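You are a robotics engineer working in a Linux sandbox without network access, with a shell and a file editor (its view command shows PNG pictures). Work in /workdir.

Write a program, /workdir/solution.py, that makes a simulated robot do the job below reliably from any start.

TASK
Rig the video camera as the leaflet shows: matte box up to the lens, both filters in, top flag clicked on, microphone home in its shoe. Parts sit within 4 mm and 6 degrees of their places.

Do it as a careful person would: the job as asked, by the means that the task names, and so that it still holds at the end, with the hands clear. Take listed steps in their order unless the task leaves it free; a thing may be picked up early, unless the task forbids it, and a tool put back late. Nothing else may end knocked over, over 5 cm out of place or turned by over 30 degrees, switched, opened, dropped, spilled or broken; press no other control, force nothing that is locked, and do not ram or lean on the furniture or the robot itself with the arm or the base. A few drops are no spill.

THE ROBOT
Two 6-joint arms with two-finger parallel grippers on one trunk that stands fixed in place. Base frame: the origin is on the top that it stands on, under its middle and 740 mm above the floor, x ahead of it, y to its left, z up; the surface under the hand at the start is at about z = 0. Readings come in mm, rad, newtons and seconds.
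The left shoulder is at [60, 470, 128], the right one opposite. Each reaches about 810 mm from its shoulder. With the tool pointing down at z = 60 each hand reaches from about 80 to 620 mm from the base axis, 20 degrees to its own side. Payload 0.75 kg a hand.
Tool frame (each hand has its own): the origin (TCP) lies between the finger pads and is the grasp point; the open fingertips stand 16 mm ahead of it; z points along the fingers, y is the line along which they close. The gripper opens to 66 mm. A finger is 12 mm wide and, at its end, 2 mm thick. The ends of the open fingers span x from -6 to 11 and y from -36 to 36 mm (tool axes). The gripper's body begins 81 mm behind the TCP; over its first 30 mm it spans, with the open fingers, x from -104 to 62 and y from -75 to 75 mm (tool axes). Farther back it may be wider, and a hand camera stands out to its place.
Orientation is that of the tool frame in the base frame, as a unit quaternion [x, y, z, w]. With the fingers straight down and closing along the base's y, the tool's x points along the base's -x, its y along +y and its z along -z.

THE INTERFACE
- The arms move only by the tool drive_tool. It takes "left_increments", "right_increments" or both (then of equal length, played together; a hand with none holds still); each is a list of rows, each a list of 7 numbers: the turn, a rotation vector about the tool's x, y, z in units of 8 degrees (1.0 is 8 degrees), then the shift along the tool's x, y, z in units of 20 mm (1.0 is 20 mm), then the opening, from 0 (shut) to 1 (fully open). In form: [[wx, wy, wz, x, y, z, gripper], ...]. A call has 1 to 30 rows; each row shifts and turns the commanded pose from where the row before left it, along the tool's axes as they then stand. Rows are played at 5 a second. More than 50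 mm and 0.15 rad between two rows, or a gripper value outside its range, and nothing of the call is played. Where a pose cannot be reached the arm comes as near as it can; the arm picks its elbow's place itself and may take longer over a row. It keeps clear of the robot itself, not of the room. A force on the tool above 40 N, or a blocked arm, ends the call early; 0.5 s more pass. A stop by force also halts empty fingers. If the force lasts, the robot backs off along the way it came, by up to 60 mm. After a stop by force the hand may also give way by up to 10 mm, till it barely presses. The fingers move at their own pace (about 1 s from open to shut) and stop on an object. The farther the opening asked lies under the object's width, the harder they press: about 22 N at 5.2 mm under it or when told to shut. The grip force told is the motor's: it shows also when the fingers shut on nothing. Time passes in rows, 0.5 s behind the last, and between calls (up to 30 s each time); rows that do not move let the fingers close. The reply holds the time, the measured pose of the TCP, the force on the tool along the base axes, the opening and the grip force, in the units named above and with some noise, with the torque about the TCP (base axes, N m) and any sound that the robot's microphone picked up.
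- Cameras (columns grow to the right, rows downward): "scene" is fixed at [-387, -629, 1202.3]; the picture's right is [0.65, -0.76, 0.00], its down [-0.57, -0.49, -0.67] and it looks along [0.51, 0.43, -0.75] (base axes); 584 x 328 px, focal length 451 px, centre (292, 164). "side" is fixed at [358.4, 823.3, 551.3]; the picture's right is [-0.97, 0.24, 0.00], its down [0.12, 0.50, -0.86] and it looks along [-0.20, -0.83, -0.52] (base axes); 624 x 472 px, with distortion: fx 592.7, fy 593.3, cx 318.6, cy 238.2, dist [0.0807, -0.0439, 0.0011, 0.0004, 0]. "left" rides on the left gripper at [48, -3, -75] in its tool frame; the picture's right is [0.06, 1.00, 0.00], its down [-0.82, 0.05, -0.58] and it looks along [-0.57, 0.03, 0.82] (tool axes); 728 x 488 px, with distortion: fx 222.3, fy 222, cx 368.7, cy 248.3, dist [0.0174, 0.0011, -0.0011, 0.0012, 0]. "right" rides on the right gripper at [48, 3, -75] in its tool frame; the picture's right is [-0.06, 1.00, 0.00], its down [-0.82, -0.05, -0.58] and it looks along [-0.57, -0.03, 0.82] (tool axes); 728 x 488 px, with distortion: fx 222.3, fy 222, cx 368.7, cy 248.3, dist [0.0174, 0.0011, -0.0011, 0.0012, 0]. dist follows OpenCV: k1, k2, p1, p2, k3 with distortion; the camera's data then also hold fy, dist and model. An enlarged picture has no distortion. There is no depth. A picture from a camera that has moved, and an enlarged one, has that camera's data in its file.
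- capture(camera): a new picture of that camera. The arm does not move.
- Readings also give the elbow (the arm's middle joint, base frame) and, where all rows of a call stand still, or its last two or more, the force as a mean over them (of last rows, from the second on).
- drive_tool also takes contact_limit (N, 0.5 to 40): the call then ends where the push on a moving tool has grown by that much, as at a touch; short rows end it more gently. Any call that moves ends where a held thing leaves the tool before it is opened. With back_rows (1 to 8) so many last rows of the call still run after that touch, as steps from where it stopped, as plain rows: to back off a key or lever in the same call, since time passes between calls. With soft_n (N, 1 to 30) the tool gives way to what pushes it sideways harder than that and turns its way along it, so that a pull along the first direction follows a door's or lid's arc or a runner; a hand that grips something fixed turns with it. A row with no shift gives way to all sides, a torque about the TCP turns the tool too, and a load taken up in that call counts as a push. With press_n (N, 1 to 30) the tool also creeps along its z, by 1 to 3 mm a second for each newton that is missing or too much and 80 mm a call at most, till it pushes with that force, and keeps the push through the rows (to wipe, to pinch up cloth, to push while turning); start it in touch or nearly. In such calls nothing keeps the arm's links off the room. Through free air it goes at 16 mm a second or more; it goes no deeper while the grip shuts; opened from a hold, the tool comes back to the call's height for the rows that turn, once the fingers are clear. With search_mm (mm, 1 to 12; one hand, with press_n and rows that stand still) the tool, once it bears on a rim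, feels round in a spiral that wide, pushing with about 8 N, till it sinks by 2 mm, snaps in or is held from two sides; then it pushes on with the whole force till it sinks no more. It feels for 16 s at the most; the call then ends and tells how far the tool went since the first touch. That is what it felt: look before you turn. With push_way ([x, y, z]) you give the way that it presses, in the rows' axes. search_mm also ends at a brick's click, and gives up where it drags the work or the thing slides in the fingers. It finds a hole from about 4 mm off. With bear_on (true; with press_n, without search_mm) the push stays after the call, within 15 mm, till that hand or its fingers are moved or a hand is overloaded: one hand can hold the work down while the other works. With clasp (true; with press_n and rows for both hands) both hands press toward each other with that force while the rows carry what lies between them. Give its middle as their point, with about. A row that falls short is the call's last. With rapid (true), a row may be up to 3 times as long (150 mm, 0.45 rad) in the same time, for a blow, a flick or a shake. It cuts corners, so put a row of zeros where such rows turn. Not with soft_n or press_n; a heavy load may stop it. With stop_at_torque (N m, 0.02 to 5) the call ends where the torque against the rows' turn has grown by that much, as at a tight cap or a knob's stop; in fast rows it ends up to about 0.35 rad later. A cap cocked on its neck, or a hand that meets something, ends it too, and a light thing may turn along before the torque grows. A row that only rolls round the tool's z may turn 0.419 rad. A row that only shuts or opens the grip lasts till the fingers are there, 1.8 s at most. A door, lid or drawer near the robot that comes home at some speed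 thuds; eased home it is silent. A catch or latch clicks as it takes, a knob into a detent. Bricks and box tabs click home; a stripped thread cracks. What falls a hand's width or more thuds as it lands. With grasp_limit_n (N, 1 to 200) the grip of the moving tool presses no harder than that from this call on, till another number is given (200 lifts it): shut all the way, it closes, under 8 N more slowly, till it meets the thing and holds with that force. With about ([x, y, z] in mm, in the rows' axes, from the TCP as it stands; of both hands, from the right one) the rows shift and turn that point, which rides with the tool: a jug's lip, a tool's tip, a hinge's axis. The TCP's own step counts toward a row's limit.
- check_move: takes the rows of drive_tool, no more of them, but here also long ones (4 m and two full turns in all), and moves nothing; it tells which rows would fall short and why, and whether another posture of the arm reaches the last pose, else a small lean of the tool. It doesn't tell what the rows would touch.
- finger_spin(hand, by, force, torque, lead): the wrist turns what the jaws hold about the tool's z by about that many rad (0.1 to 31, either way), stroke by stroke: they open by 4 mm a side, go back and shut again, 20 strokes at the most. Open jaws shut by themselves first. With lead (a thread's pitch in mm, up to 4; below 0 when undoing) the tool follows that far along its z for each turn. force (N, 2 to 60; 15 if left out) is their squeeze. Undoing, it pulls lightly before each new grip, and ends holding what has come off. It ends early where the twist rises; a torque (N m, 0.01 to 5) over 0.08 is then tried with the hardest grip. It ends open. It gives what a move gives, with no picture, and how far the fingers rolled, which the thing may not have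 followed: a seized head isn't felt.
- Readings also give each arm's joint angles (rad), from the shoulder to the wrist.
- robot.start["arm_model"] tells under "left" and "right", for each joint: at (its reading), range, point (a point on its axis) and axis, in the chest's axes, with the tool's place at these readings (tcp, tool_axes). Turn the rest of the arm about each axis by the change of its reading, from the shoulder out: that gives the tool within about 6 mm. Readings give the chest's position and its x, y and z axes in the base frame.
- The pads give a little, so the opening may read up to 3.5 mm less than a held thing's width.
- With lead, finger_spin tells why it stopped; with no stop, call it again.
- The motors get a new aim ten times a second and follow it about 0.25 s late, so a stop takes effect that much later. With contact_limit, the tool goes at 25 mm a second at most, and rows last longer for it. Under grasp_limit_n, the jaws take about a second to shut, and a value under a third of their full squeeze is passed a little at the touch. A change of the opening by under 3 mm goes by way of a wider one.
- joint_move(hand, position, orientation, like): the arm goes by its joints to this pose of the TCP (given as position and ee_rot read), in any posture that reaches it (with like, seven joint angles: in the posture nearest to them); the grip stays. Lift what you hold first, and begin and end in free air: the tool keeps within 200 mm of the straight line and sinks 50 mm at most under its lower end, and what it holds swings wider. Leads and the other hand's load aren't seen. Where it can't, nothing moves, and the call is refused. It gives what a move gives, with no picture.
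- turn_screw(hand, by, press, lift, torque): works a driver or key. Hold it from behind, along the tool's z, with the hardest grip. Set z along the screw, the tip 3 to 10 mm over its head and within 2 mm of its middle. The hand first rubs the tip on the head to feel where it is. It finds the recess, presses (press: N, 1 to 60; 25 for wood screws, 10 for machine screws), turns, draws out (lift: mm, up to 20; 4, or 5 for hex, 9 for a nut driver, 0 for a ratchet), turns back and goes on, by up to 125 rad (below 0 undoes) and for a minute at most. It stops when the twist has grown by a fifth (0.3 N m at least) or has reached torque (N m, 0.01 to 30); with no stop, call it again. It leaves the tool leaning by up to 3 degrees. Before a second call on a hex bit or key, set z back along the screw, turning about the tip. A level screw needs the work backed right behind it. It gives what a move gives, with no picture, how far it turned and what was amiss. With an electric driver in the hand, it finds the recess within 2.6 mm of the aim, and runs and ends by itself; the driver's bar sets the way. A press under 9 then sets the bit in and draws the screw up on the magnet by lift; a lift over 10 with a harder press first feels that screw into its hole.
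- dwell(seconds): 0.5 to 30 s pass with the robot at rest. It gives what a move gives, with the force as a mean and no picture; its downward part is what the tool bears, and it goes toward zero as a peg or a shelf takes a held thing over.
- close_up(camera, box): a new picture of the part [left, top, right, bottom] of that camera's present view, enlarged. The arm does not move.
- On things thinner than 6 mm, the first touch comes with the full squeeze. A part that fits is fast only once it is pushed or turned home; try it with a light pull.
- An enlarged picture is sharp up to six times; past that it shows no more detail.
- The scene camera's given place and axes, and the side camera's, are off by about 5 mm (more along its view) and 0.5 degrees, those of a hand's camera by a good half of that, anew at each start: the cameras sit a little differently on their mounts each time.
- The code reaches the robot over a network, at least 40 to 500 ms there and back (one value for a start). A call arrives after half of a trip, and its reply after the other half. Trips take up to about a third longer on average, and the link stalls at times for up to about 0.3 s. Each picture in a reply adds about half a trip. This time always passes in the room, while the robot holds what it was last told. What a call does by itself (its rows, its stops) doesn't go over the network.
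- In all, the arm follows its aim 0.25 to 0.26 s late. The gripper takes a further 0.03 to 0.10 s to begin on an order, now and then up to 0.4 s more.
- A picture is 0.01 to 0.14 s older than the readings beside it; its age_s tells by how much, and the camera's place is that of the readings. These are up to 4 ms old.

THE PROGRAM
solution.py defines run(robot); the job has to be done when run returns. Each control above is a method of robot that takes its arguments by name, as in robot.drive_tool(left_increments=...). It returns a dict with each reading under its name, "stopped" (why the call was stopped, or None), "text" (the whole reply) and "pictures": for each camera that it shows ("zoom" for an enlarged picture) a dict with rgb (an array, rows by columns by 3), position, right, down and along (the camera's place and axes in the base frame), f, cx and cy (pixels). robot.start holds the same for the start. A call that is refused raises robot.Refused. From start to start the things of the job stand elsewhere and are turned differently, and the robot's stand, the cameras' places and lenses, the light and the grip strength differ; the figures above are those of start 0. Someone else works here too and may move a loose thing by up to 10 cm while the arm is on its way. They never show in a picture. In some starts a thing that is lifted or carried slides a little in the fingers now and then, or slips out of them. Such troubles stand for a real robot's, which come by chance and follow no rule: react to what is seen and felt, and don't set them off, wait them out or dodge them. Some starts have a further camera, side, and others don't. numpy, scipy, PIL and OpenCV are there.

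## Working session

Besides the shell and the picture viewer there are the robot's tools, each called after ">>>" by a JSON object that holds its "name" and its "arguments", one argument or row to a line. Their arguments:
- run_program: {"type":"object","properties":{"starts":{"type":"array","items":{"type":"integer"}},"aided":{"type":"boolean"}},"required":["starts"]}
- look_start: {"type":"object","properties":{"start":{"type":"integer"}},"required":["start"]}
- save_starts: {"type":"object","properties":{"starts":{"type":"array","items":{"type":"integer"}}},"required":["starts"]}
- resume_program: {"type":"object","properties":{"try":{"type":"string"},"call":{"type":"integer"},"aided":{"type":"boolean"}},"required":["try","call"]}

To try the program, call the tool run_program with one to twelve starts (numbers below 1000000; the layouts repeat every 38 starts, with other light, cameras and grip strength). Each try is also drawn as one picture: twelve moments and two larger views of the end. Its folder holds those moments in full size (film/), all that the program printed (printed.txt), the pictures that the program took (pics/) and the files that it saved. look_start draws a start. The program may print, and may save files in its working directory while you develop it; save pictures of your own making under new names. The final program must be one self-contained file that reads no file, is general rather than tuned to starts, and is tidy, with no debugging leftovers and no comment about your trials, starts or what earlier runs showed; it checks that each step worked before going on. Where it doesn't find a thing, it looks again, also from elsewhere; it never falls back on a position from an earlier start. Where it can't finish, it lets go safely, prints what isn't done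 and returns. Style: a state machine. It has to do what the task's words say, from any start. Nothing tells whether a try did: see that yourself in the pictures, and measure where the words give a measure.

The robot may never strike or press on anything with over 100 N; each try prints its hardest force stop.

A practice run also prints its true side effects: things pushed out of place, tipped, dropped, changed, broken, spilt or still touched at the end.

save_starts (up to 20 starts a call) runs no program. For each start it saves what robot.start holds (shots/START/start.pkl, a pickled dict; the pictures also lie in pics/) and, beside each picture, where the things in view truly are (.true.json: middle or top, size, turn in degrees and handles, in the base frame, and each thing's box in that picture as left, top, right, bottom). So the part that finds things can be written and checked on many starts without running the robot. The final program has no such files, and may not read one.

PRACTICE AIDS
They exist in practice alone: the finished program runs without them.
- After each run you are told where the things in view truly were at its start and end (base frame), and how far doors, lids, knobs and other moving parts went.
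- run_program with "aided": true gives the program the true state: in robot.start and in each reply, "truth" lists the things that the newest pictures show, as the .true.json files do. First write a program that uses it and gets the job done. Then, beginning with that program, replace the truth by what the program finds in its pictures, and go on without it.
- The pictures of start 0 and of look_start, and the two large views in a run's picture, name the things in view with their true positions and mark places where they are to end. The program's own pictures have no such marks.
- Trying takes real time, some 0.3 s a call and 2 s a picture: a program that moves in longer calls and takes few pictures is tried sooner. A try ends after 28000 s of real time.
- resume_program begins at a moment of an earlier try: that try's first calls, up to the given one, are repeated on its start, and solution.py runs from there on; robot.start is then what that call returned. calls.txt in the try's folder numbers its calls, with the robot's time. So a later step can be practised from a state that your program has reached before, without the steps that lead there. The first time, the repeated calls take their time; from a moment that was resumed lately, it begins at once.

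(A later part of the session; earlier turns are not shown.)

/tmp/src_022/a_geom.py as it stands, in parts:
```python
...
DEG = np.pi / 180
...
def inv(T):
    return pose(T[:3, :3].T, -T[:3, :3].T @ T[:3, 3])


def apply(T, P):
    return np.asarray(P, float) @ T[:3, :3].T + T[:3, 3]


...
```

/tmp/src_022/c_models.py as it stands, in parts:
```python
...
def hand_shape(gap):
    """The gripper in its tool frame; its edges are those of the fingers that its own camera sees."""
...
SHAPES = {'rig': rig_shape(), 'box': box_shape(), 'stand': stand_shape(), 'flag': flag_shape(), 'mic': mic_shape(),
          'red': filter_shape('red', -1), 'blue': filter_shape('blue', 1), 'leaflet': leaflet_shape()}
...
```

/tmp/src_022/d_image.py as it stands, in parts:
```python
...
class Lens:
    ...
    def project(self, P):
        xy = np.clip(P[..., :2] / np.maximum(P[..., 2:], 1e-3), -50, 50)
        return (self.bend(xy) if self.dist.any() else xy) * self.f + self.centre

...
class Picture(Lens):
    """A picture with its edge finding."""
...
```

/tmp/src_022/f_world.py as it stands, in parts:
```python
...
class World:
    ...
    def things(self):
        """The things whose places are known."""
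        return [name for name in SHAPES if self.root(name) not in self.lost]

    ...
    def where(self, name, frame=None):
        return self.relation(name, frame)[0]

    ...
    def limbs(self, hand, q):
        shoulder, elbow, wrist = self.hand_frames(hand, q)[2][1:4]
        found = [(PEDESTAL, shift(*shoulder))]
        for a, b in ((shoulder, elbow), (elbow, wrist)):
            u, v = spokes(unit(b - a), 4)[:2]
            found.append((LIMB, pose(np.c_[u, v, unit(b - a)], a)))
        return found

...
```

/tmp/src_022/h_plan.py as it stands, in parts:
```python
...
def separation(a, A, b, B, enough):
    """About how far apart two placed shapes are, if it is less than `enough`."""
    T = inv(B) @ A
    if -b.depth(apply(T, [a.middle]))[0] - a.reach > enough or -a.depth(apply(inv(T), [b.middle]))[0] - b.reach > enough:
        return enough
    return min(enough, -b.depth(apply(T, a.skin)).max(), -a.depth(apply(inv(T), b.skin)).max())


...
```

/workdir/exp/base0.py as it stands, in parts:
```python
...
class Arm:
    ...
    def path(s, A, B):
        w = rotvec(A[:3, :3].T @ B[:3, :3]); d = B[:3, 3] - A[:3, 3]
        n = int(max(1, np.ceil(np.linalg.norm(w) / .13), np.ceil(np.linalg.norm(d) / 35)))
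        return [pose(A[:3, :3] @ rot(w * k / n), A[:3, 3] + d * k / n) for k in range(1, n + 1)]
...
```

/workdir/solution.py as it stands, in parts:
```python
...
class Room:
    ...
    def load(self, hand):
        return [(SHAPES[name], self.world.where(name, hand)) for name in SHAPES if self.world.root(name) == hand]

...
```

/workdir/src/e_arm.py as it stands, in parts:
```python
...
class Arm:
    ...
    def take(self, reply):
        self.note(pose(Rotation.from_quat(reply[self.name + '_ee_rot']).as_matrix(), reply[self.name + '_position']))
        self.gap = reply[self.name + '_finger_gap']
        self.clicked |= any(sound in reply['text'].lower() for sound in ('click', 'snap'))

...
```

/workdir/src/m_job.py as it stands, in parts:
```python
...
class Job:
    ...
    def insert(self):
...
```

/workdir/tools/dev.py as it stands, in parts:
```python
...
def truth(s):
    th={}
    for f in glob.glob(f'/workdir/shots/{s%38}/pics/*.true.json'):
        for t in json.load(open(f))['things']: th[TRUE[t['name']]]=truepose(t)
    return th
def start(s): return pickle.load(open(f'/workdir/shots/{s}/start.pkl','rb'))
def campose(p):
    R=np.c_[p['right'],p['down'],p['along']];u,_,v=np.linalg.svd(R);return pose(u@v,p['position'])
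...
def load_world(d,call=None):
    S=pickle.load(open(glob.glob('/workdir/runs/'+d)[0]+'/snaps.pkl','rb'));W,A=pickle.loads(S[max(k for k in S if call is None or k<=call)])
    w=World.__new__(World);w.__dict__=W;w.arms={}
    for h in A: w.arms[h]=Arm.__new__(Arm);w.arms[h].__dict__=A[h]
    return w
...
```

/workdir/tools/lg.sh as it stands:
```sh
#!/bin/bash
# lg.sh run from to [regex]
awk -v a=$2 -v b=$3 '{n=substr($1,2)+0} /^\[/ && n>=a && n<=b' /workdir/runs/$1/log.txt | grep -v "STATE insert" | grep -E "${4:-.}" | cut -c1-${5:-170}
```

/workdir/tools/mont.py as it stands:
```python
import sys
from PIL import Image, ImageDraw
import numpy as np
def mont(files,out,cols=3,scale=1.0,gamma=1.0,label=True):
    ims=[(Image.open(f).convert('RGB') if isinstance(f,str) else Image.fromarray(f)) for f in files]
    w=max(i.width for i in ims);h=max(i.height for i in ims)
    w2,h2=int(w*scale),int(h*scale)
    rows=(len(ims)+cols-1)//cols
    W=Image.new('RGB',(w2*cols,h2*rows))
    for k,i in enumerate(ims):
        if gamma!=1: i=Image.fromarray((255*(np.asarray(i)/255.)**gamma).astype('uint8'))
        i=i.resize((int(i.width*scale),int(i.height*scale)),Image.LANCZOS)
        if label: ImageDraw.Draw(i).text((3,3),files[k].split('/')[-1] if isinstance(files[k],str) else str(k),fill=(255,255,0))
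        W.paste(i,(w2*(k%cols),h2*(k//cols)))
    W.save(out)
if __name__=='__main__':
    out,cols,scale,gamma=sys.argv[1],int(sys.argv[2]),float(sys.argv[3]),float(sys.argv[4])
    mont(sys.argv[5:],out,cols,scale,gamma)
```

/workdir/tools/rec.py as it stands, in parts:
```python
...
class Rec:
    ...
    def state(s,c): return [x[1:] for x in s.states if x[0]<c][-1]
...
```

```bash
cd /workdir; tools/lg.sh 024_start34 111 122 "EXAM|red|STATE" 200 | head -30; echo; tools/lg.sh 024_start12 290 337 "EXAM|blue|STATE|REPLY" 200 | head -60
```

```text
[111 228s] SIMSLIP red 0.00
[111 228s] STATE recover red left gap 0.00 (-0.2 -0.2 -0.0 | -0.2 0.4 -0.1)
[114 233s]   fit left red q0.87 n73 s6 (-2.2 -0.1 -8.6 | 0.4 -3.7 -0.4) 
[114 233s]   fit left red q0.88 n69 s18 (-2.4 4.0 -20.3 | -1.5 -3.4 -0.7) 
[114 233s]   fit left red q0.87 n71 s30 (-2.6 4.3 -30.1 | -1.6 -3.4 -0.7) 
[114 233s]   fit left red q0.93 n92 s41 (-3.1 5.7 -29.0 | -2.3 -4.5 -0.3) 
[114 233s]   fit left red q0.85 n72 s66 (-3.0 5.0 -48.7 | -1.6 -3.3 -0.6) 
[114 233s]   fit left red q0.89 n93 s79 (-3.5 6.4 -47.1 | -2.4 -4.5 -0.5) 
[114 233s]   fit left red q0.83 n106 s88 (-4.0 6.7 -57.8 | -2.1 -3.1 0.1) 
[114 233s] STATE survey red
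[117 238s]   fit left red q0.30 n109 s9 (1.1 0.6 7.8 | -0.8 -0.2 0.4) 
[117 238s]   fit left red q0.89 n61 s13 (-2.7 -1.3 -1.7 | 16.4 -9.6 2.0) WIDE
[119 238s] STATE choose red
[119 238s] STATE plan red
[121 244s] STATE approach red

[290 590s] SIMSLIP blue 0.00
[290 590s] STATE recover blue left gap 0.00 (-1.9 0.2 2.9 | 0.8 -0.9 0.2)
[294 596s] EXAM left blue [298. 177. 140.] 11 0.91,0.54,0.05:270/-85/161 0.50,0.49,0.22:219/1/-106 0.00,0.60,0.00:277/0/144 0.00,0.60,0.00:298/0/-64
[294 596s] EXAM left blue [298. 177. 140.] 120 0.53,0.51,0.26:270/62/58 0.52,0.54,0.05:234/-67/59 0.52,0.56,0.14:263/-10/-119 0.49,0.00,1.00:289/-28/-19
[294 596s] STATE survey blue
[297 606s] EXAM scene blue [488. 187.   4.] 11 0.90,0.62,0.24:150/-1/127 0.87,0.62,0.23:84/1/-4 0.86,0.60,0.18:68/-7/-21 0.85,0.62,0.25:144/11/-131
[297 606s] EXAM scene blue [488. 187.   4.] 120 0.93,0.77,0.89:208/37/-177 0.91,0.82,0.88:190/-37/2 0.90,0.70,0.78:203/-29/-177 0.84,0.73,0.71:217/41/3
[298 606s] EXAM scene blue [385.  72.  79.] 11 0.93,0.61,0.19:104/85/3 0.88,0.60,0.20:82/86/-178 0.87,0.64,0.25:135/10/-121 0.86,0.62,0.20:37/2/5
[298 606s] EXAM scene blue [385.  72.  79.] 120 0.68,0.60,0.23:209/-49/-126 0.65,0.62,0.18:73/20/20 0.49,0.51,0.84:145/25/-177 0.49,0.41,0.82:131/0/-177
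[299 606s] EXAM scene blue [298. 177. 140.] 11
[299 606s] EXAM scene blue [298. 177. 140.] 120
[301 606s] EXAM side blue [478. 197.   4.] 11 0.94,0.67,0.42:8/-1/-40 0.94,0.68,0.43:4/-0/51 0.94,0.67,0.42:19/-1/139 0.85,0.66,0.37:175/-8/161
[301 606s] EXAM side blue [478. 197.   4.] 120 0.96,0.84,0.71:44/-28/93 0.92,0.76,0.77:451/-11/-87 0.90,0.78,0.99:399/-29/-86 0.88,0.80,0.98:395/31/94
[302 606s] EXAM side blue [351. 249.  37.] 11 0.39,0.51,0.55:213/14/77 0.35,0.52,0.57:191/6/100 0.33,0.57,0.58:207/-6/101 0.33,0.53,0.59:208/-8/-78
[302 606s] EXAM side blue [351. 249.  37.] 120 0.92,0.85,0.52:30/22/-87 0.91,0.73,0.80:419/-41/-87 0.88,0.70,0.77:366/-8/-86 0.87,0.74,0.78:356/8/93
[303 606s] EXAM side blue [298. 177. 140.] 11
[303 606s] EXAM side blue [298. 177. 140.] 120
[306 643s] EXAM left blue [480. 184.   4.] 11 0.87,0.97,1.00:2/0/8 0.77,0.84,1.00:2/-0/165 0.67,0.81,0.99:23/-0/23 0.66,0.89,1.00:23/1/108
[308 643s]   fit left blue q0.89 n154 s0 (0.2 0.1 0.2 | -0.1 0.1 0.1) 
[310 643s] STATE choose blue
[310 643s] STATE plan blue
[312 651s] STATE approach blue
[313 655s] REPLY stopped in row 19 (left hand): the force on the tool passed its limit at 40 N (the readings are from after the stop); the commanded pose is now the measured one ['stops so far: 1, the
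[313 655s] STATE recover blue
[313 655s] STATE survey blue
[315 660s] REPLY None ['stops so far: 1, the hardest at 40 N']
[317 660s] EXAM scene blue [403. 113.  37.] 7 0.78,0.61,0.26:120/88/-177 0.77,0.62,0.26:95/83/8 0.75,0.64,0.31:33/1/3 0.75,0.60,0.12:76/7/-4
[317 660s] EXAM scene blue [403. 113.  37.] 120 0.80,0.71,0.18:44/-35/-92 0.67,0.68,0.33:154/-49/-127 0.63,0.47,0.97:212/9/-177 0.59,0.70,0.21:83/25/41
[318 660s] EXAM scene blue [501. 193. -17.] 7 0.88,0.66,0.31:193/-3/98 0.85,0.66,0.32:109/-5/28 0.85,0.64,0.34:73/-7/-151 0.83,0.61,0.25:208/-11/31
[318 660s] EXAM scene blue [501. 193. -17.] 120 0.90,0.81,0.98:281/-39/-177 0.80,0.77,0.99:344/42/3 0.78,0.73,0.87:392/35/-177 0.74,0.71,0.97:239/-14/3
[320 660s] EXAM side blue [498. 190.   4.] 7 0.93,0.68,0.45:12/0/156 0.93,0.66,0.44:8/0/-27 0.82,0.71,0.42:177/-8/-19 0.81,0.67,0.40:175/-7/160
[320 660s] EXAM side blue [498. 190.   4.] 120 0.93,0.82,0.55:39/-15/93 0.91,0.86,0.68:48/25/-87 0.91,0.69,1.00:413/-24/-86 0.90,0.87,0.74:35/-28/93
[321 660s] EXAM side blue [369. 230.  37.] 7 0.80,0.69,0.41:193/-13/166 0.74,0.67,0.49:70/-3/139 0.68,0.70,0.44:202/-17/-9 0.35,0.59,0.49:198/7/84
[321 660s] EXAM side blue [369. 230.  37.] 120 0.92,0.88,0.73:39/28/-87 0.92,0.79,0.66:45/24/93 0.91,0.79,0.61:35/24/93 0.91,0.73,0.77:34/-32/-87
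[322 660s] EXAM side blue [501. 193. -17.] 7 0.93,0.67,0.45:12/0/159 0.93,0.67,0.44:7/0/-28 0.83,0.67,0.39:179/-9/161 0.81,0.71,0.42:174/-10/-18
[322 660s] EXAM side blue [501. 193. -17.] 120 0.93,0.88,0.73:50/28/-86 0.91,0.86,0.74:44/-32/93 0.88,0.81,0.79:481/-3/93 0.87,0.80,0.81:424/-35/93
[323 708s] REPLY None ['stops so far: 1, the hardest at 40 N']
[325 708s] EXAM left blue [505. 197.   2.] 7 0.86,0.72,0.51:3/1/99 0.83,0.64,0.48:29/1/-32 0.82,0.64,0.48:30/1/-33 0.82,0.69,0.49:29/1/148
[325 708s] EXAM left blue [505. 197.   2.] 120 0.86,0.75,0.88:76/-46/3 0.82,0.84,0.76:101/32/3 0.77,0.90,0.94:88/51/3 0.74,0.79,0.86:81/-25/4
[326 708s] EXAM left blue [451. 229.  37.] 7 0.85,0.72,0.52:5/2/105 0.82,0.64,0.49:30/1/-31 0.82,0.64,0.48:30/1/-29 0.82,0.71,0.49:30/1/152
[326 708s] EXAM left blue [451. 229.  37.] 120 0.81,0.63,0.67:112/50/3 0.77,0.71,0.66:118/-52/-177 0.76,0.70,0.64:122/-7/-176 0.74,0.63,0.82:119/-52/2
[328 708s]   fit left blue q0.93 n44 s1 (0.1 -4.7 -3.0 | -3.1 -0.0 -0.1) 
[330 708s] STATE choose blue
[330 708s] STATE plan blue
[336 708s] STATE approach blue
[337 737s] REPLY None ['stops so far: 1, the hardest at 40 N']
```

```bash
cd /workdir; python3 tools/ov.py 024_start12 3 0.6 297r 301r 305r 306r 324r 325r; cp view/a.png view/b.png; python3 tools/ov.py 024_start34 2 0.7 114 117
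```

```text
(no output)
```

View /workdir/view/b.png

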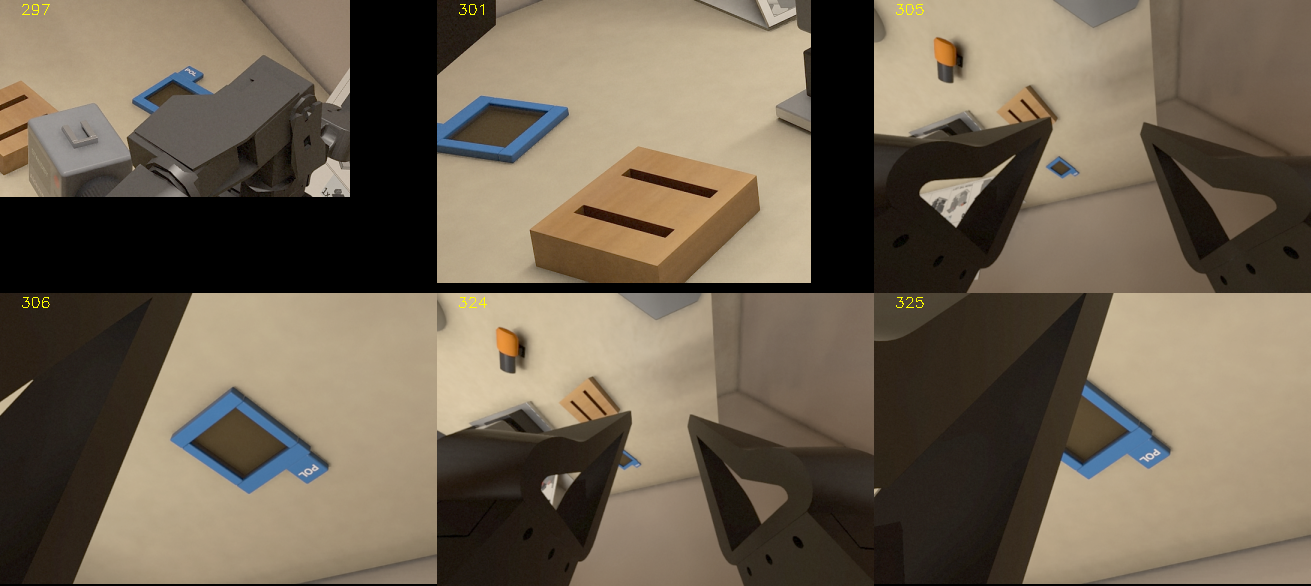

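View /workdir/view/a.png

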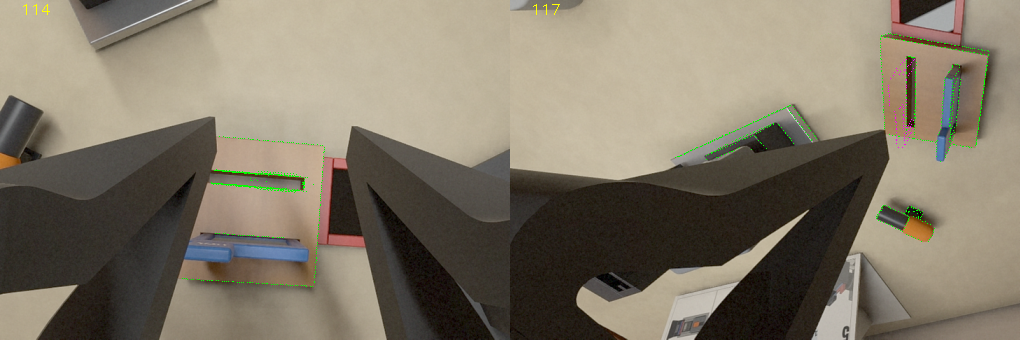

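```bash
cd /workdir; cat > /tmp/a.py <<'E'
import sys;sys.path.insert(0,'/workdir/tools')
from rec import *
for s,cs in ((12,None),(0,None)):
    R=Rec(f'024_start{s}')
    for i,c in enumerate(R.calls):
        if c[2]['stopped'] and 'force' in c[2]['stopped']:
            h=list(c[1])[0].split('_')[0];r=c[2];w=load_world(f'024_start{s}',i);a=w.arms[h];a.take(r);T=w.where(h);P=apply(T,hand_shape(42).points)
            print(s,i+1,R.state(i+1),h,len(list(c[1].values())[0]),r['stopped'][:18],T[:3,3].round(),T[:3,2].round(2),T[:3,0].round(2),r[h+'_wrist_force'],P.min(0).round(),P.max(0).round(),a.q)
E
python3 /tmp/a.py; tools/lg.sh 024_start22 119 135 "trim|red|STATE|REPLY" 170 | head -24;  tools/lg.sh 024_start12 126 146 "trim|red|STATE|REPLY" 170 | head -24; ls runs/024_start12/film
```

```text
12 313 ('approach', 'blue') left 20 stopped in row 19  [544. 242. 108.] [-0.25 -0.11 -0.96] [-0.9  -0.33  0.28] [16.5, -6.9, 2.4] [501. 172.  93.] [698. 335. 333.] [-0.37  0.92  0.53 -0.21  1.89 -0.81]
12 369 ('approach', 'blue') left 19 stopped in row 18  [537. 246. 113.] [-0.31 -0.11 -0.94] [-0.89 -0.31  0.33] [17.2, -6.2, 1.4] [501. 177.  98.] [699. 340. 335.] [-0.36  1.    0.38 -0.25  2.02 -0.82]
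12 415 ('approach', 'blue') left 20 stopped in row 20  [546. 234. 120.] [-0.24 -0.12 -0.96] [-0.88 -0.4   0.26] [-12.2, 4.0, -1.7] [502. 166. 105.] [696. 328. 345.] [-0.39  1.    0.33 -0.22  1.98 -0.93]
0 118 ('approach', 'red') left 26 stopped in row 22  [342. 111. 116.] [ 0.33  0.23 -0.92] [0.57 0.73 0.39] [-0.7, 0.2, -0.8] [203. -27.  99.] [388. 159. 338.] [-1.09  0.4   1.45  0.44  1.38  1.06]
[119 222s] STATE choose red
[119 222s] STATE plan red
[121 226s] STATE approach red
[123 230s]   fit left red q0.88 n460 s2 (-1.0 -1.4 0.8 | 0.1 0.4 -0.9) 
[125 234s]   fit left red q0.93 n357 s0 (-0.2 -0.5 0.5 | 0.0 0.1 -0.0) 
[127 238s]   fit left red q0.91 n363 s0 (-0.4 -0.1 0.2 | 0.0 0.0 0.2) 
[132 251s]  trim (-3.6 5.3 -10.7 | -0.7 -0.8 -0.0) 5 (-5.0 7.1 -10.7 | -0.8 -0.4 -0.5)
[132 251s] SETBACK the hand does not get to the red filter
[132 251s] STATE recover red
[132 251s] STATE survey red
[135 255s] EXAM scene red [418. 169. -16.] 7 0.49,0.60,0.08:90/9/-136 0.00,0.60,0.00:42/-0/138 0.00,0.58,0.00:62/-0/-87 0.00,0.60,0.00:42/0/123
[135 255s] EXAM scene red [418. 169. -16.] 120 0.75,0.32,0.64:441/55/15 0.70,0.60,0.58:69/-1/-165 0.15,0.56,0.32:68/31/69 0.00,0.60,0.00:51/49/-93
[126 248s] STATE approach red
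[128 253s]   fit left red q0.88 n341 s2 (1.4 -0.6 -0.2 | -0.4 -0.1 -0.4) 
[130 256s]   fit left red q0.88 n299 s1 (0.4 0.1 -0.4 | -0.2 0.0 -0.3) 
[132 260s]   fit left red q0.88 n280 s1 (0.1 -0.0 -0.1 | -0.2 -0.0 -0.3) 
[132 260s]  trim (-0.6 0.7 -0.0 | -0.0 -0.2 0.0) 0 (-0.6 0.7 -0.0 | -0.0 -0.2 0.0)
[132 260s] STATE grasp red
[134 262s]   fit left red q0.87 n263 s0 (0.2 1.3 -0.3 | 0.2 -0.0 -0.3) 
[134 262s] STATE lift red left gap 24.90 (-0.5 0.0 -0.1 | -0.1 -0.1 0.0)
[136 267s]   fit left red q0.90 n262 s0 (0.1 0.1 -0.2 | 0.1 0.4 0.4) 
[138 271s]   fit left red q0.91 n261 s0 (-0.0 -0.0 0.0 | 0.0 -0.0 -0.0) 
[138 271s] STATE set_down red left gap 24.90 (-0.9 0.1 0.4 | 0.3 0.3 0.1)
[140 278s]   fit left red q0.86 n262 s0 (-0.2 -0.0 -0.2 | 0.0 -0.7 -0.1) 
[143 290s] STATE choose red
[143 290s] STATE plan red
[146 297s] STATE approach red
00_0s.png
01_33s.png
02_86s.png
03_133s.png
04_191s.png
05_302s.png
06_420s.png
07_641s.png
08_737s.png
09_848s.png
10_976s.png
11_1110s.png
```

```bash
cd /workdir; cat > /tmp/a.py <<'E'
import sys;sys.path.insert(0,'/workdir/tools')
from dev import *
ims=[]
for s in (12,16,27,5):
    d=start(s)['pictures']['scene'];p=Picture(d);C=campose(d);R=truth(s)['rig'][:3,3];print(s,R)
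    xs=np.arange(700,-700,-4);ys=np.arange(900,-900,-4)
    P=np.stack([*np.meshgrid(xs+R[0],ys+R[1],indexing='ij'),np.zeros((len(xs),len(ys)))],-1)
    uv=np.float32(p.project(apply(inv(C),P)));im=np.uint8(255*(cv2.remap(p.rgb,uv,None,cv2.INTER_LINEAR)/255)**.6)
    for x in range(-600,601,100):
        for y in range(-800,801,100): cv2.circle(im,((900-y)//4,(700-x)//4),2 if x%400==0 and y%400==0 else 1,(255,0,0),-1)
    ims.append(cv2.resize(im,None,fx=1.4,fy=1.4))
mont(ims,'/workdir/view/a.png',2,1.0,label=False)
print(sorted(set((*truth(s)['rig'][:2,3],) for s in range(38))))
for n in SHAPES:
    P=np.array([np.r_[(Q:=apply(truth(s)[n],SHAPES[n].points)[:,:2]-truth(s)['rig'][:2,3]).min(0),Q.max(0)] for s in range(38) if n in truth(s)]);print(n,P[:,:2].min(0),P[:,2:].max(0))
E
python3 /tmp/a.py
```

```text
12 [268. -80.   0.]
16 [118.  70.   0.]
27 [318. -30.   0.]
5 [318.  70.   0.]
[(np.float64(118.0), np.float64(-30.0)), (np.float64(118.0), np.float64(70.0)), (np.float64(218.0), np.float64(-80.0)), (np.float64(218.0), np.float64(-30.0)), (np.float64(218.0), np.float64(70.0)), (np.float64(268.0), np.float64(-80.0)), (np.float64(268.0), np.float64(-30.0)), (np.float64(268.0), np.float64(20.0)), (np.float64(318.0), np.float64(-30.0)), (np.float64(318.0), np.float64(70.0))]
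rig [ -55. -125.] [ 55.  125.1]
box [-285.84 -488.29] [167.95  86.68]
stand [-101.96   67.53] [267.46 378.31]
flag [-306.67 -511.23] [228.83 -72.8 ]
mic [-249.77   31.78] [256.66 432.56]
red [-76.17  97.61] [233.77 306.93]
blue [-83.17 134.61] [245.77 347.44]
leaflet [  74.99 -522.64] [389.9  172.99]
```

View /workdir/view/a.png

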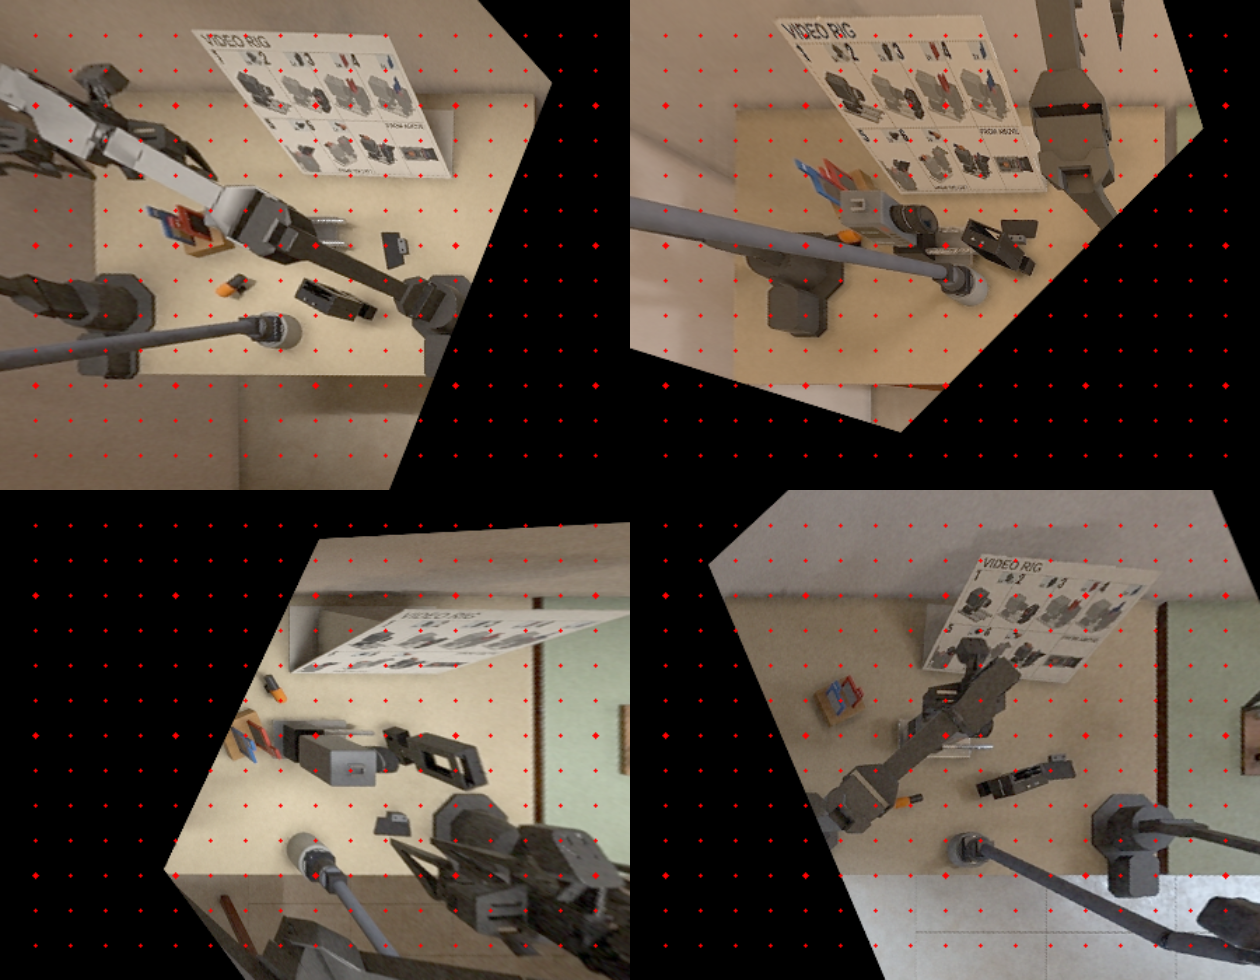

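```bash
cd /workdir; cat > /tmp/a.py <<'E'
import sys;sys.path.insert(0,'/workdir/tools')
from dev import *
ims=[]
for s in range(38):
    d=start(s)['pictures']['scene'];p=Picture(d);C=campose(d);R=truth(s)['rig'][:3,3]
    xs=np.arange(520,-480,-7);ys=np.arange(740,-740,-7)
    P=np.stack([*np.meshgrid(xs+R[0],ys+R[1],indexing='ij'),np.zeros((len(xs),len(ys)))],-1)
    uv=np.float32(p.project(apply(inv(C),P)));im=np.uint8(255*(cv2.remap(p.rgb,uv,None,cv2.INTER_LINEAR)/255)**.6)
    a,b,c,e=(520-390)//7,(520+380)//7,(740-595)//7,(740+595)//7
    im[[a,b],c:e:3]=im[a:b:3,[c,e]]=(255,0,0)
    ims.append(im)
mont(ims,'/workdir/view/a.png',6,1.0,label=False)
E
python3 /tmp/a.py
```

```text
(no output)
```

View /workdir/view/a.png

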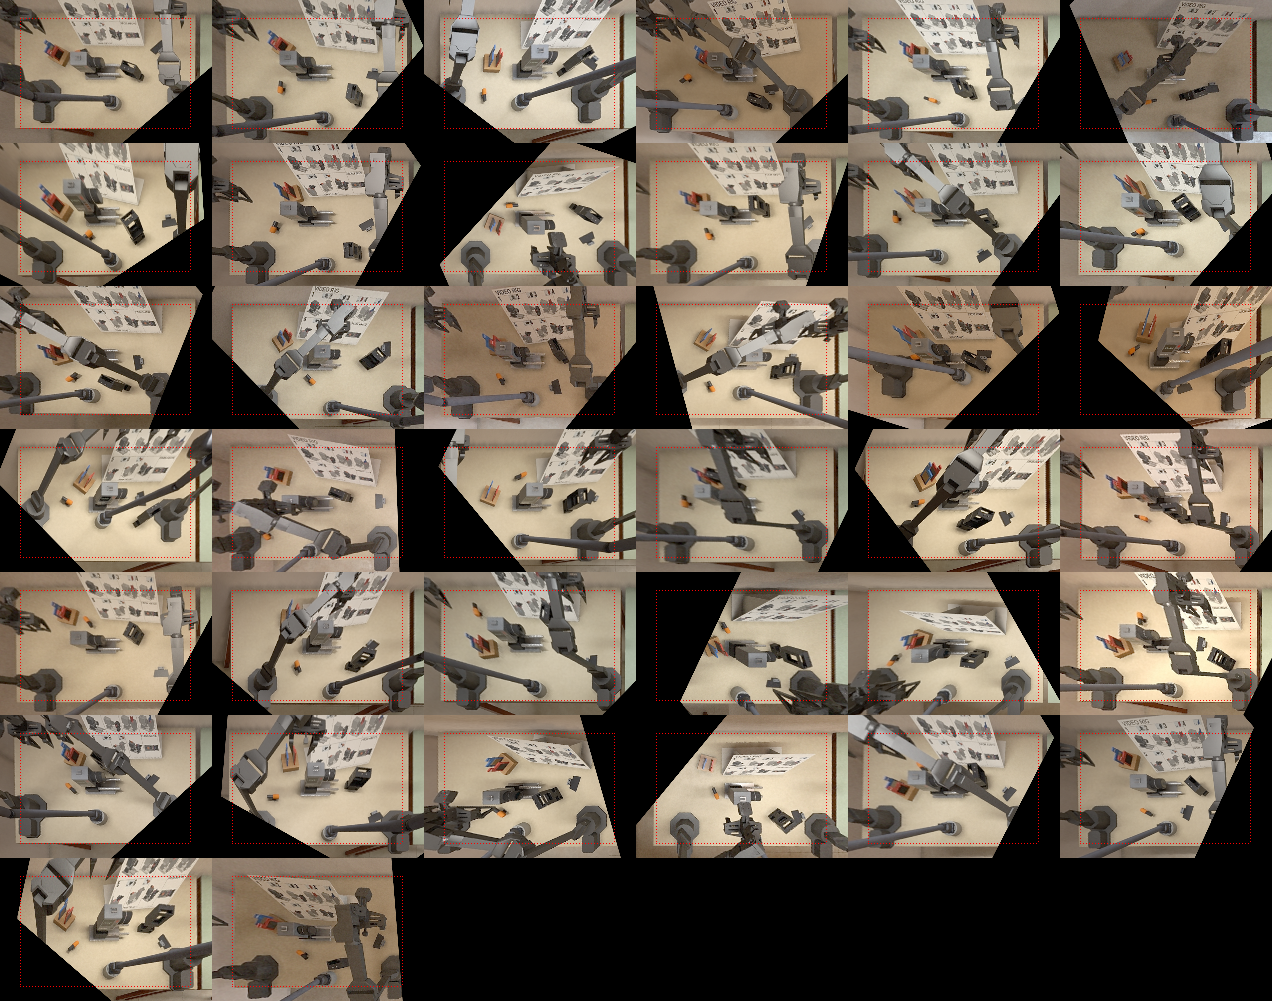

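```bash
cd /workdir; cat > /tmp/a.py <<'E'
import sys;sys.path.insert(0,'/workdir/tools')
from rec import *
R=Rec('024_start22');w=load_world('024_start22',132);a=w.arms['left']
for c in (122,124,126,128,129,132):
    r=R.calls[c-1][2];a.take(r);T=w.where('left');print(c,a.q,T[:3,3].round(),T[:3,2].round(2),T[:3,0].round(2),r['left_wrist_force'],{n:round(separation(hand_shape(42),T,SHAPES[n],w.where(n),60)) for n in w.things()},[round(separation(hand_shape(42),T,*l,60)) for l in w.limbs('left',a.q)],[round(separation(*l,SHAPES['blue'],w.where('blue'),60)) for l in w.limbs('left',a.q)])
for d,n in (('024_start12','red'),('024_start5','blue'),('024_start5','red'),('024_start71','red'),('024_start27','red')):
    R=Rec(d)
    for c,st,nm in R.states:
        if st=='set_down' and nm==n:
            e=min(x[0] for x in R.states if x[0]>c);w=load_world(d,e);T=w.where(n);h=[k for k in R.calls[e-1][1]][0].split('_')[0]
            print(d,n,c,e,h,'z %.1f'%T[2,3],'tilt',(T[2,:2]/DEG).round(1),[l.split('PLAN')[1][:50] for l in R.L if 'PLAN' in l and int(l[1:].split()[0])>=e][0])
E
python3 /tmp/a.py;python3 tools/ov.py 024_start22 2 0.6 123r 127r
```

```text
122 [-0.52  0.08  2.06 -0.48  0.69  1.03] [385. 220.  82.] [ 0.14 -0.43 -0.89] [-0.28  0.85 -0.46] [0.4, 0.8, 3.1] {'rig': 15, 'box': 60, 'stand': 35, 'flag': 60, 'mic': 60, 'blue': 17, 'leaflet': 60} [60, 60, -45] [60, 60, 60]
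124 [-0.54  0.18  2.09 -0.53  0.57  1.09] [384. 212.  39.] [ 0.14 -0.42 -0.9 ] [-0.27  0.85 -0.44] [0.7, 0.5, -0.7] {'rig': 7, 'box': 60, 'stand': 20, 'flag': 60, 'mic': 35, 'blue': 5, 'leaflet': 60} [60, 60, -41] [60, 60, 60]
126 [-0.55  0.21  2.1  -0.58  0.52  1.15] [388. 209.  28.] [ 0.16 -0.43 -0.89] [-0.27  0.85 -0.46] [-9.1, 11.7, 17.2] {'rig': 1, 'box': 60, 'stand': 13, 'flag': 60, 'mic': 32, 'blue': 4, 'leaflet': 60} [60, 60, -40] [60, 60, 57]
128 [-0.55  0.22  2.09 -0.57  0.52  1.14] [389. 209.  28.] [ 0.16 -0.43 -0.89] [-0.27  0.85 -0.45] [-5.4, 8.6, 19.0] {'rig': 1, 'box': 60, 'stand': 12, 'flag': 60, 'mic': 32, 'blue': 5, 'leaflet': 60} [60, 60, -40] [60, 60, 57]
129 [-0.55  0.22  2.09 -0.57  0.53  1.14] [389. 208.  28.] [ 0.15 -0.42 -0.89] [-0.26  0.85 -0.45] [-8.4, 10.8, 16.0] {'rig': 1, 'box': 60, 'stand': 12, 'flag': 60, 'mic': 32, 'blue': 6, 'leaflet': 60} [60, 60, -40] [60, 60, 58]
132 [-0.55  0.22  2.08 -0.56  0.53  1.11] [390. 209.  28.] [ 0.15 -0.42 -0.89] [-0.28  0.85 -0.45] [-6.0, 11.5, 18.1] {'rig': 1, 'box': 60, 'stand': 12, 'flag': 60, 'mic': 33, 'blue': 5, 'leaflet': 60} [60, 60, -40] [60, 60, 58]
024_start12 red 138 143 left z -2.3 tilt [0.3 0. ]  [146] +Z0(401,360,51) 56/-90/-180 l26 lean56 >fit
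024_start12 red 170 177 left z 3.6 tilt [1.2 0.1]  [181] +Z1(78,-161,57) 4/1/1 r26 lean1 >fit
024_start5 blue 337 344 left z -1.6 tilt [-0.4 -0.3]  [348] +Z1(75,-161,51) 59/-89/178 r26 lean32 >fit
024_start5 blue 412 417 right z 4.3 tilt [-57.3  -0.2]  [419] -X0(159,2,4) 3/0/-162 l26 lean10 >+Z0(80,-1
024_start5 blue 433 439 left z -3.8 tilt [-1. -0.]  [443] +Z1(76,-159,49) 4/1/-1 r26 lean41 >fit
024_start5 red 211 216 left z -0.6 tilt [ 0.  -0.1]  [219] +Z0(239,319,52) 1/0/-0 l26 lean36 >fit
024_start71 red 164 170 left z -0.7 tilt [0.3 0.3]  [173] +Z0(120,117,52) 16/0/1 r26 lean36 >fit
024_start27 red 163 168 left z 0.2 tilt [-0.2  0.3]  [171] +Z0(160,162,53) 1/0/-1 r26 lean40 >fit
```

```bash
cd /workdir; cat > tools/replay.py <<'E'
# replay.py run from to name camera : writes a solution.py that repeats those calls and shows the truth between them
import sys,pickle
S,calls,fits=pickle.load(open(f'/workdir/runs/{sys.argv[1]}/log.pkl','rb'))
C=[(c[0],c[1]) for c in calls[int(sys.argv[2]):int(sys.argv[3])]]
open('/workdir/solution.py','w').write(f'''C={C!r}
def run(robot):
    for n,k in [(None,None)]+C:
        if n: r=getattr(robot,n)(**k);print(n,[(a,r[a]) for a in r if a.endswith(('position','force','gap')) and a[0] in [x[0] for x in k]])
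        r=robot.capture(camera={sys.argv[5]!r});print([(t['centre'],t['tilt'],t['yaw']) for t in r['truth'] if {sys.argv[4]!r} in t['name']])
''')
E
python3 tools/replay.py 024_start12 140 145 red left; sed -n 139,146p runs/024_start12/calls.txt | cut -c1-100
```

```text
139 277.6 s drive_tool
140 277.7 s close_up
141 284.5 s drive_tool
142 286.2 s drive_tool
143 289.7 s drive_tool
144 295.4 s drive_tool
145 297.1 s drive_tool
146 297.2 s check_move
```

>>> {"name": "resume_program", "arguments": {
  "try": "024_start12",
  "call": 140,
  "aided": true
}}

```text
start 12: the program ran to its end; ended at 298 s after 11 calls; force stops 0; side effects: none; picture: runs/025_start12/film.png
truly, at the start (base frame, mm): matte box middle [66.0, -213.0, 75.0], turned 151.0 degrees; red filter middle [280.0, 183.0, 61.0], turned -75.0 degrees; blue filter middle [267.0, 229.0, 61.0], turned -75.0 degrees; orange microphone middle [123.0, 119.0, 22.0], turned 128.0 degrees; top flag middle [237.0, -319.0, 8.0], turned 100.0 degrees; video camera middle [268.0, -80.0, 88.0], turned -90.0 degrees; filter stand middle [274.0, 206.0, 15.0], turned -75.0 degrees; leaflet middle [536.0, -272.0, 133.0], turned -91.0 degrees
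truly, at the end (base frame, mm): matte box middle [268.0, -167.0, 97.0], turned -90.0 degrees; red filter middle [400.0, 359.0, 53.0], turned -100.0 degrees; blue filter middle [268.0, 225.0, 61.0], turned -75.0 degrees; orange microphone middle [120.0, 116.0, 22.0], turned 129.0 degrees; top flag middle [237.0, -319.0, 8.0], turned 100.0 degrees; filter stand middle [274.0, 205.0, 15.0], turned -75.0 degrees; leaflet middle [536.0, -272.0, 133.0], turned -91.0 degrees; video camera middle [268.0, -80.0, 88.0], turned -90.0 degrees
[([399.0, 359.0, 98.0], 2, -100.0)]
drive_tool [('left_position', [375.9, 351.1, 99.4]), ('left_wrist_force', [-1.7, 2.6, 0.9]), ('left_finger_gap', 24.9), ('left_grip_force', 32.6)]
[([400.0, 359.0, 53.0], 1, -100.0)]
drive_tool [('left_position', [375.7, 350.5, 100.1]), ('left_wrist_force', [-4.4, 4.9, 1.8]), ('left_mean force', [-4.24, 5.05, 2.88]), ('left_finger_gap', 35.7), ('left_grip_force', 0.1)]
[([400.0, 359.0, 53.0], 0, -100.0)]
drive_tool [('left_position', [371.3, 321.0, 128.4]), ('left_wrist_force', [-0.9, 2.2, -1.3]), ('left_finger_gap', 35.7), ('left_grip_force', 0.1)]
[([400.0, 359.0, 53.0], 0, -100.0)]
drive_tool [('left_position', [250.0, 401.0, 298.4]), ('left_wrist_force', [4.4, -2.5, 4.6]), ('left_finger_gap', 65.7), ('left_grip_force', 0.0)]
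[([400.0, 359.0, 53.0], 0, -100.0)]
drive_tool [('left_position', [251.2, 400.8, 297.8]), ('left_wrist_force', [2.6, -1.9, 3.7]), ('left_mean force', [2.27, -2.75, 3.93]), ('left_finger_gap', 41.8), ('left_grip_force', 0.1)]
[([400.0, 359.0, 53.0], 0, -100.0)]
```

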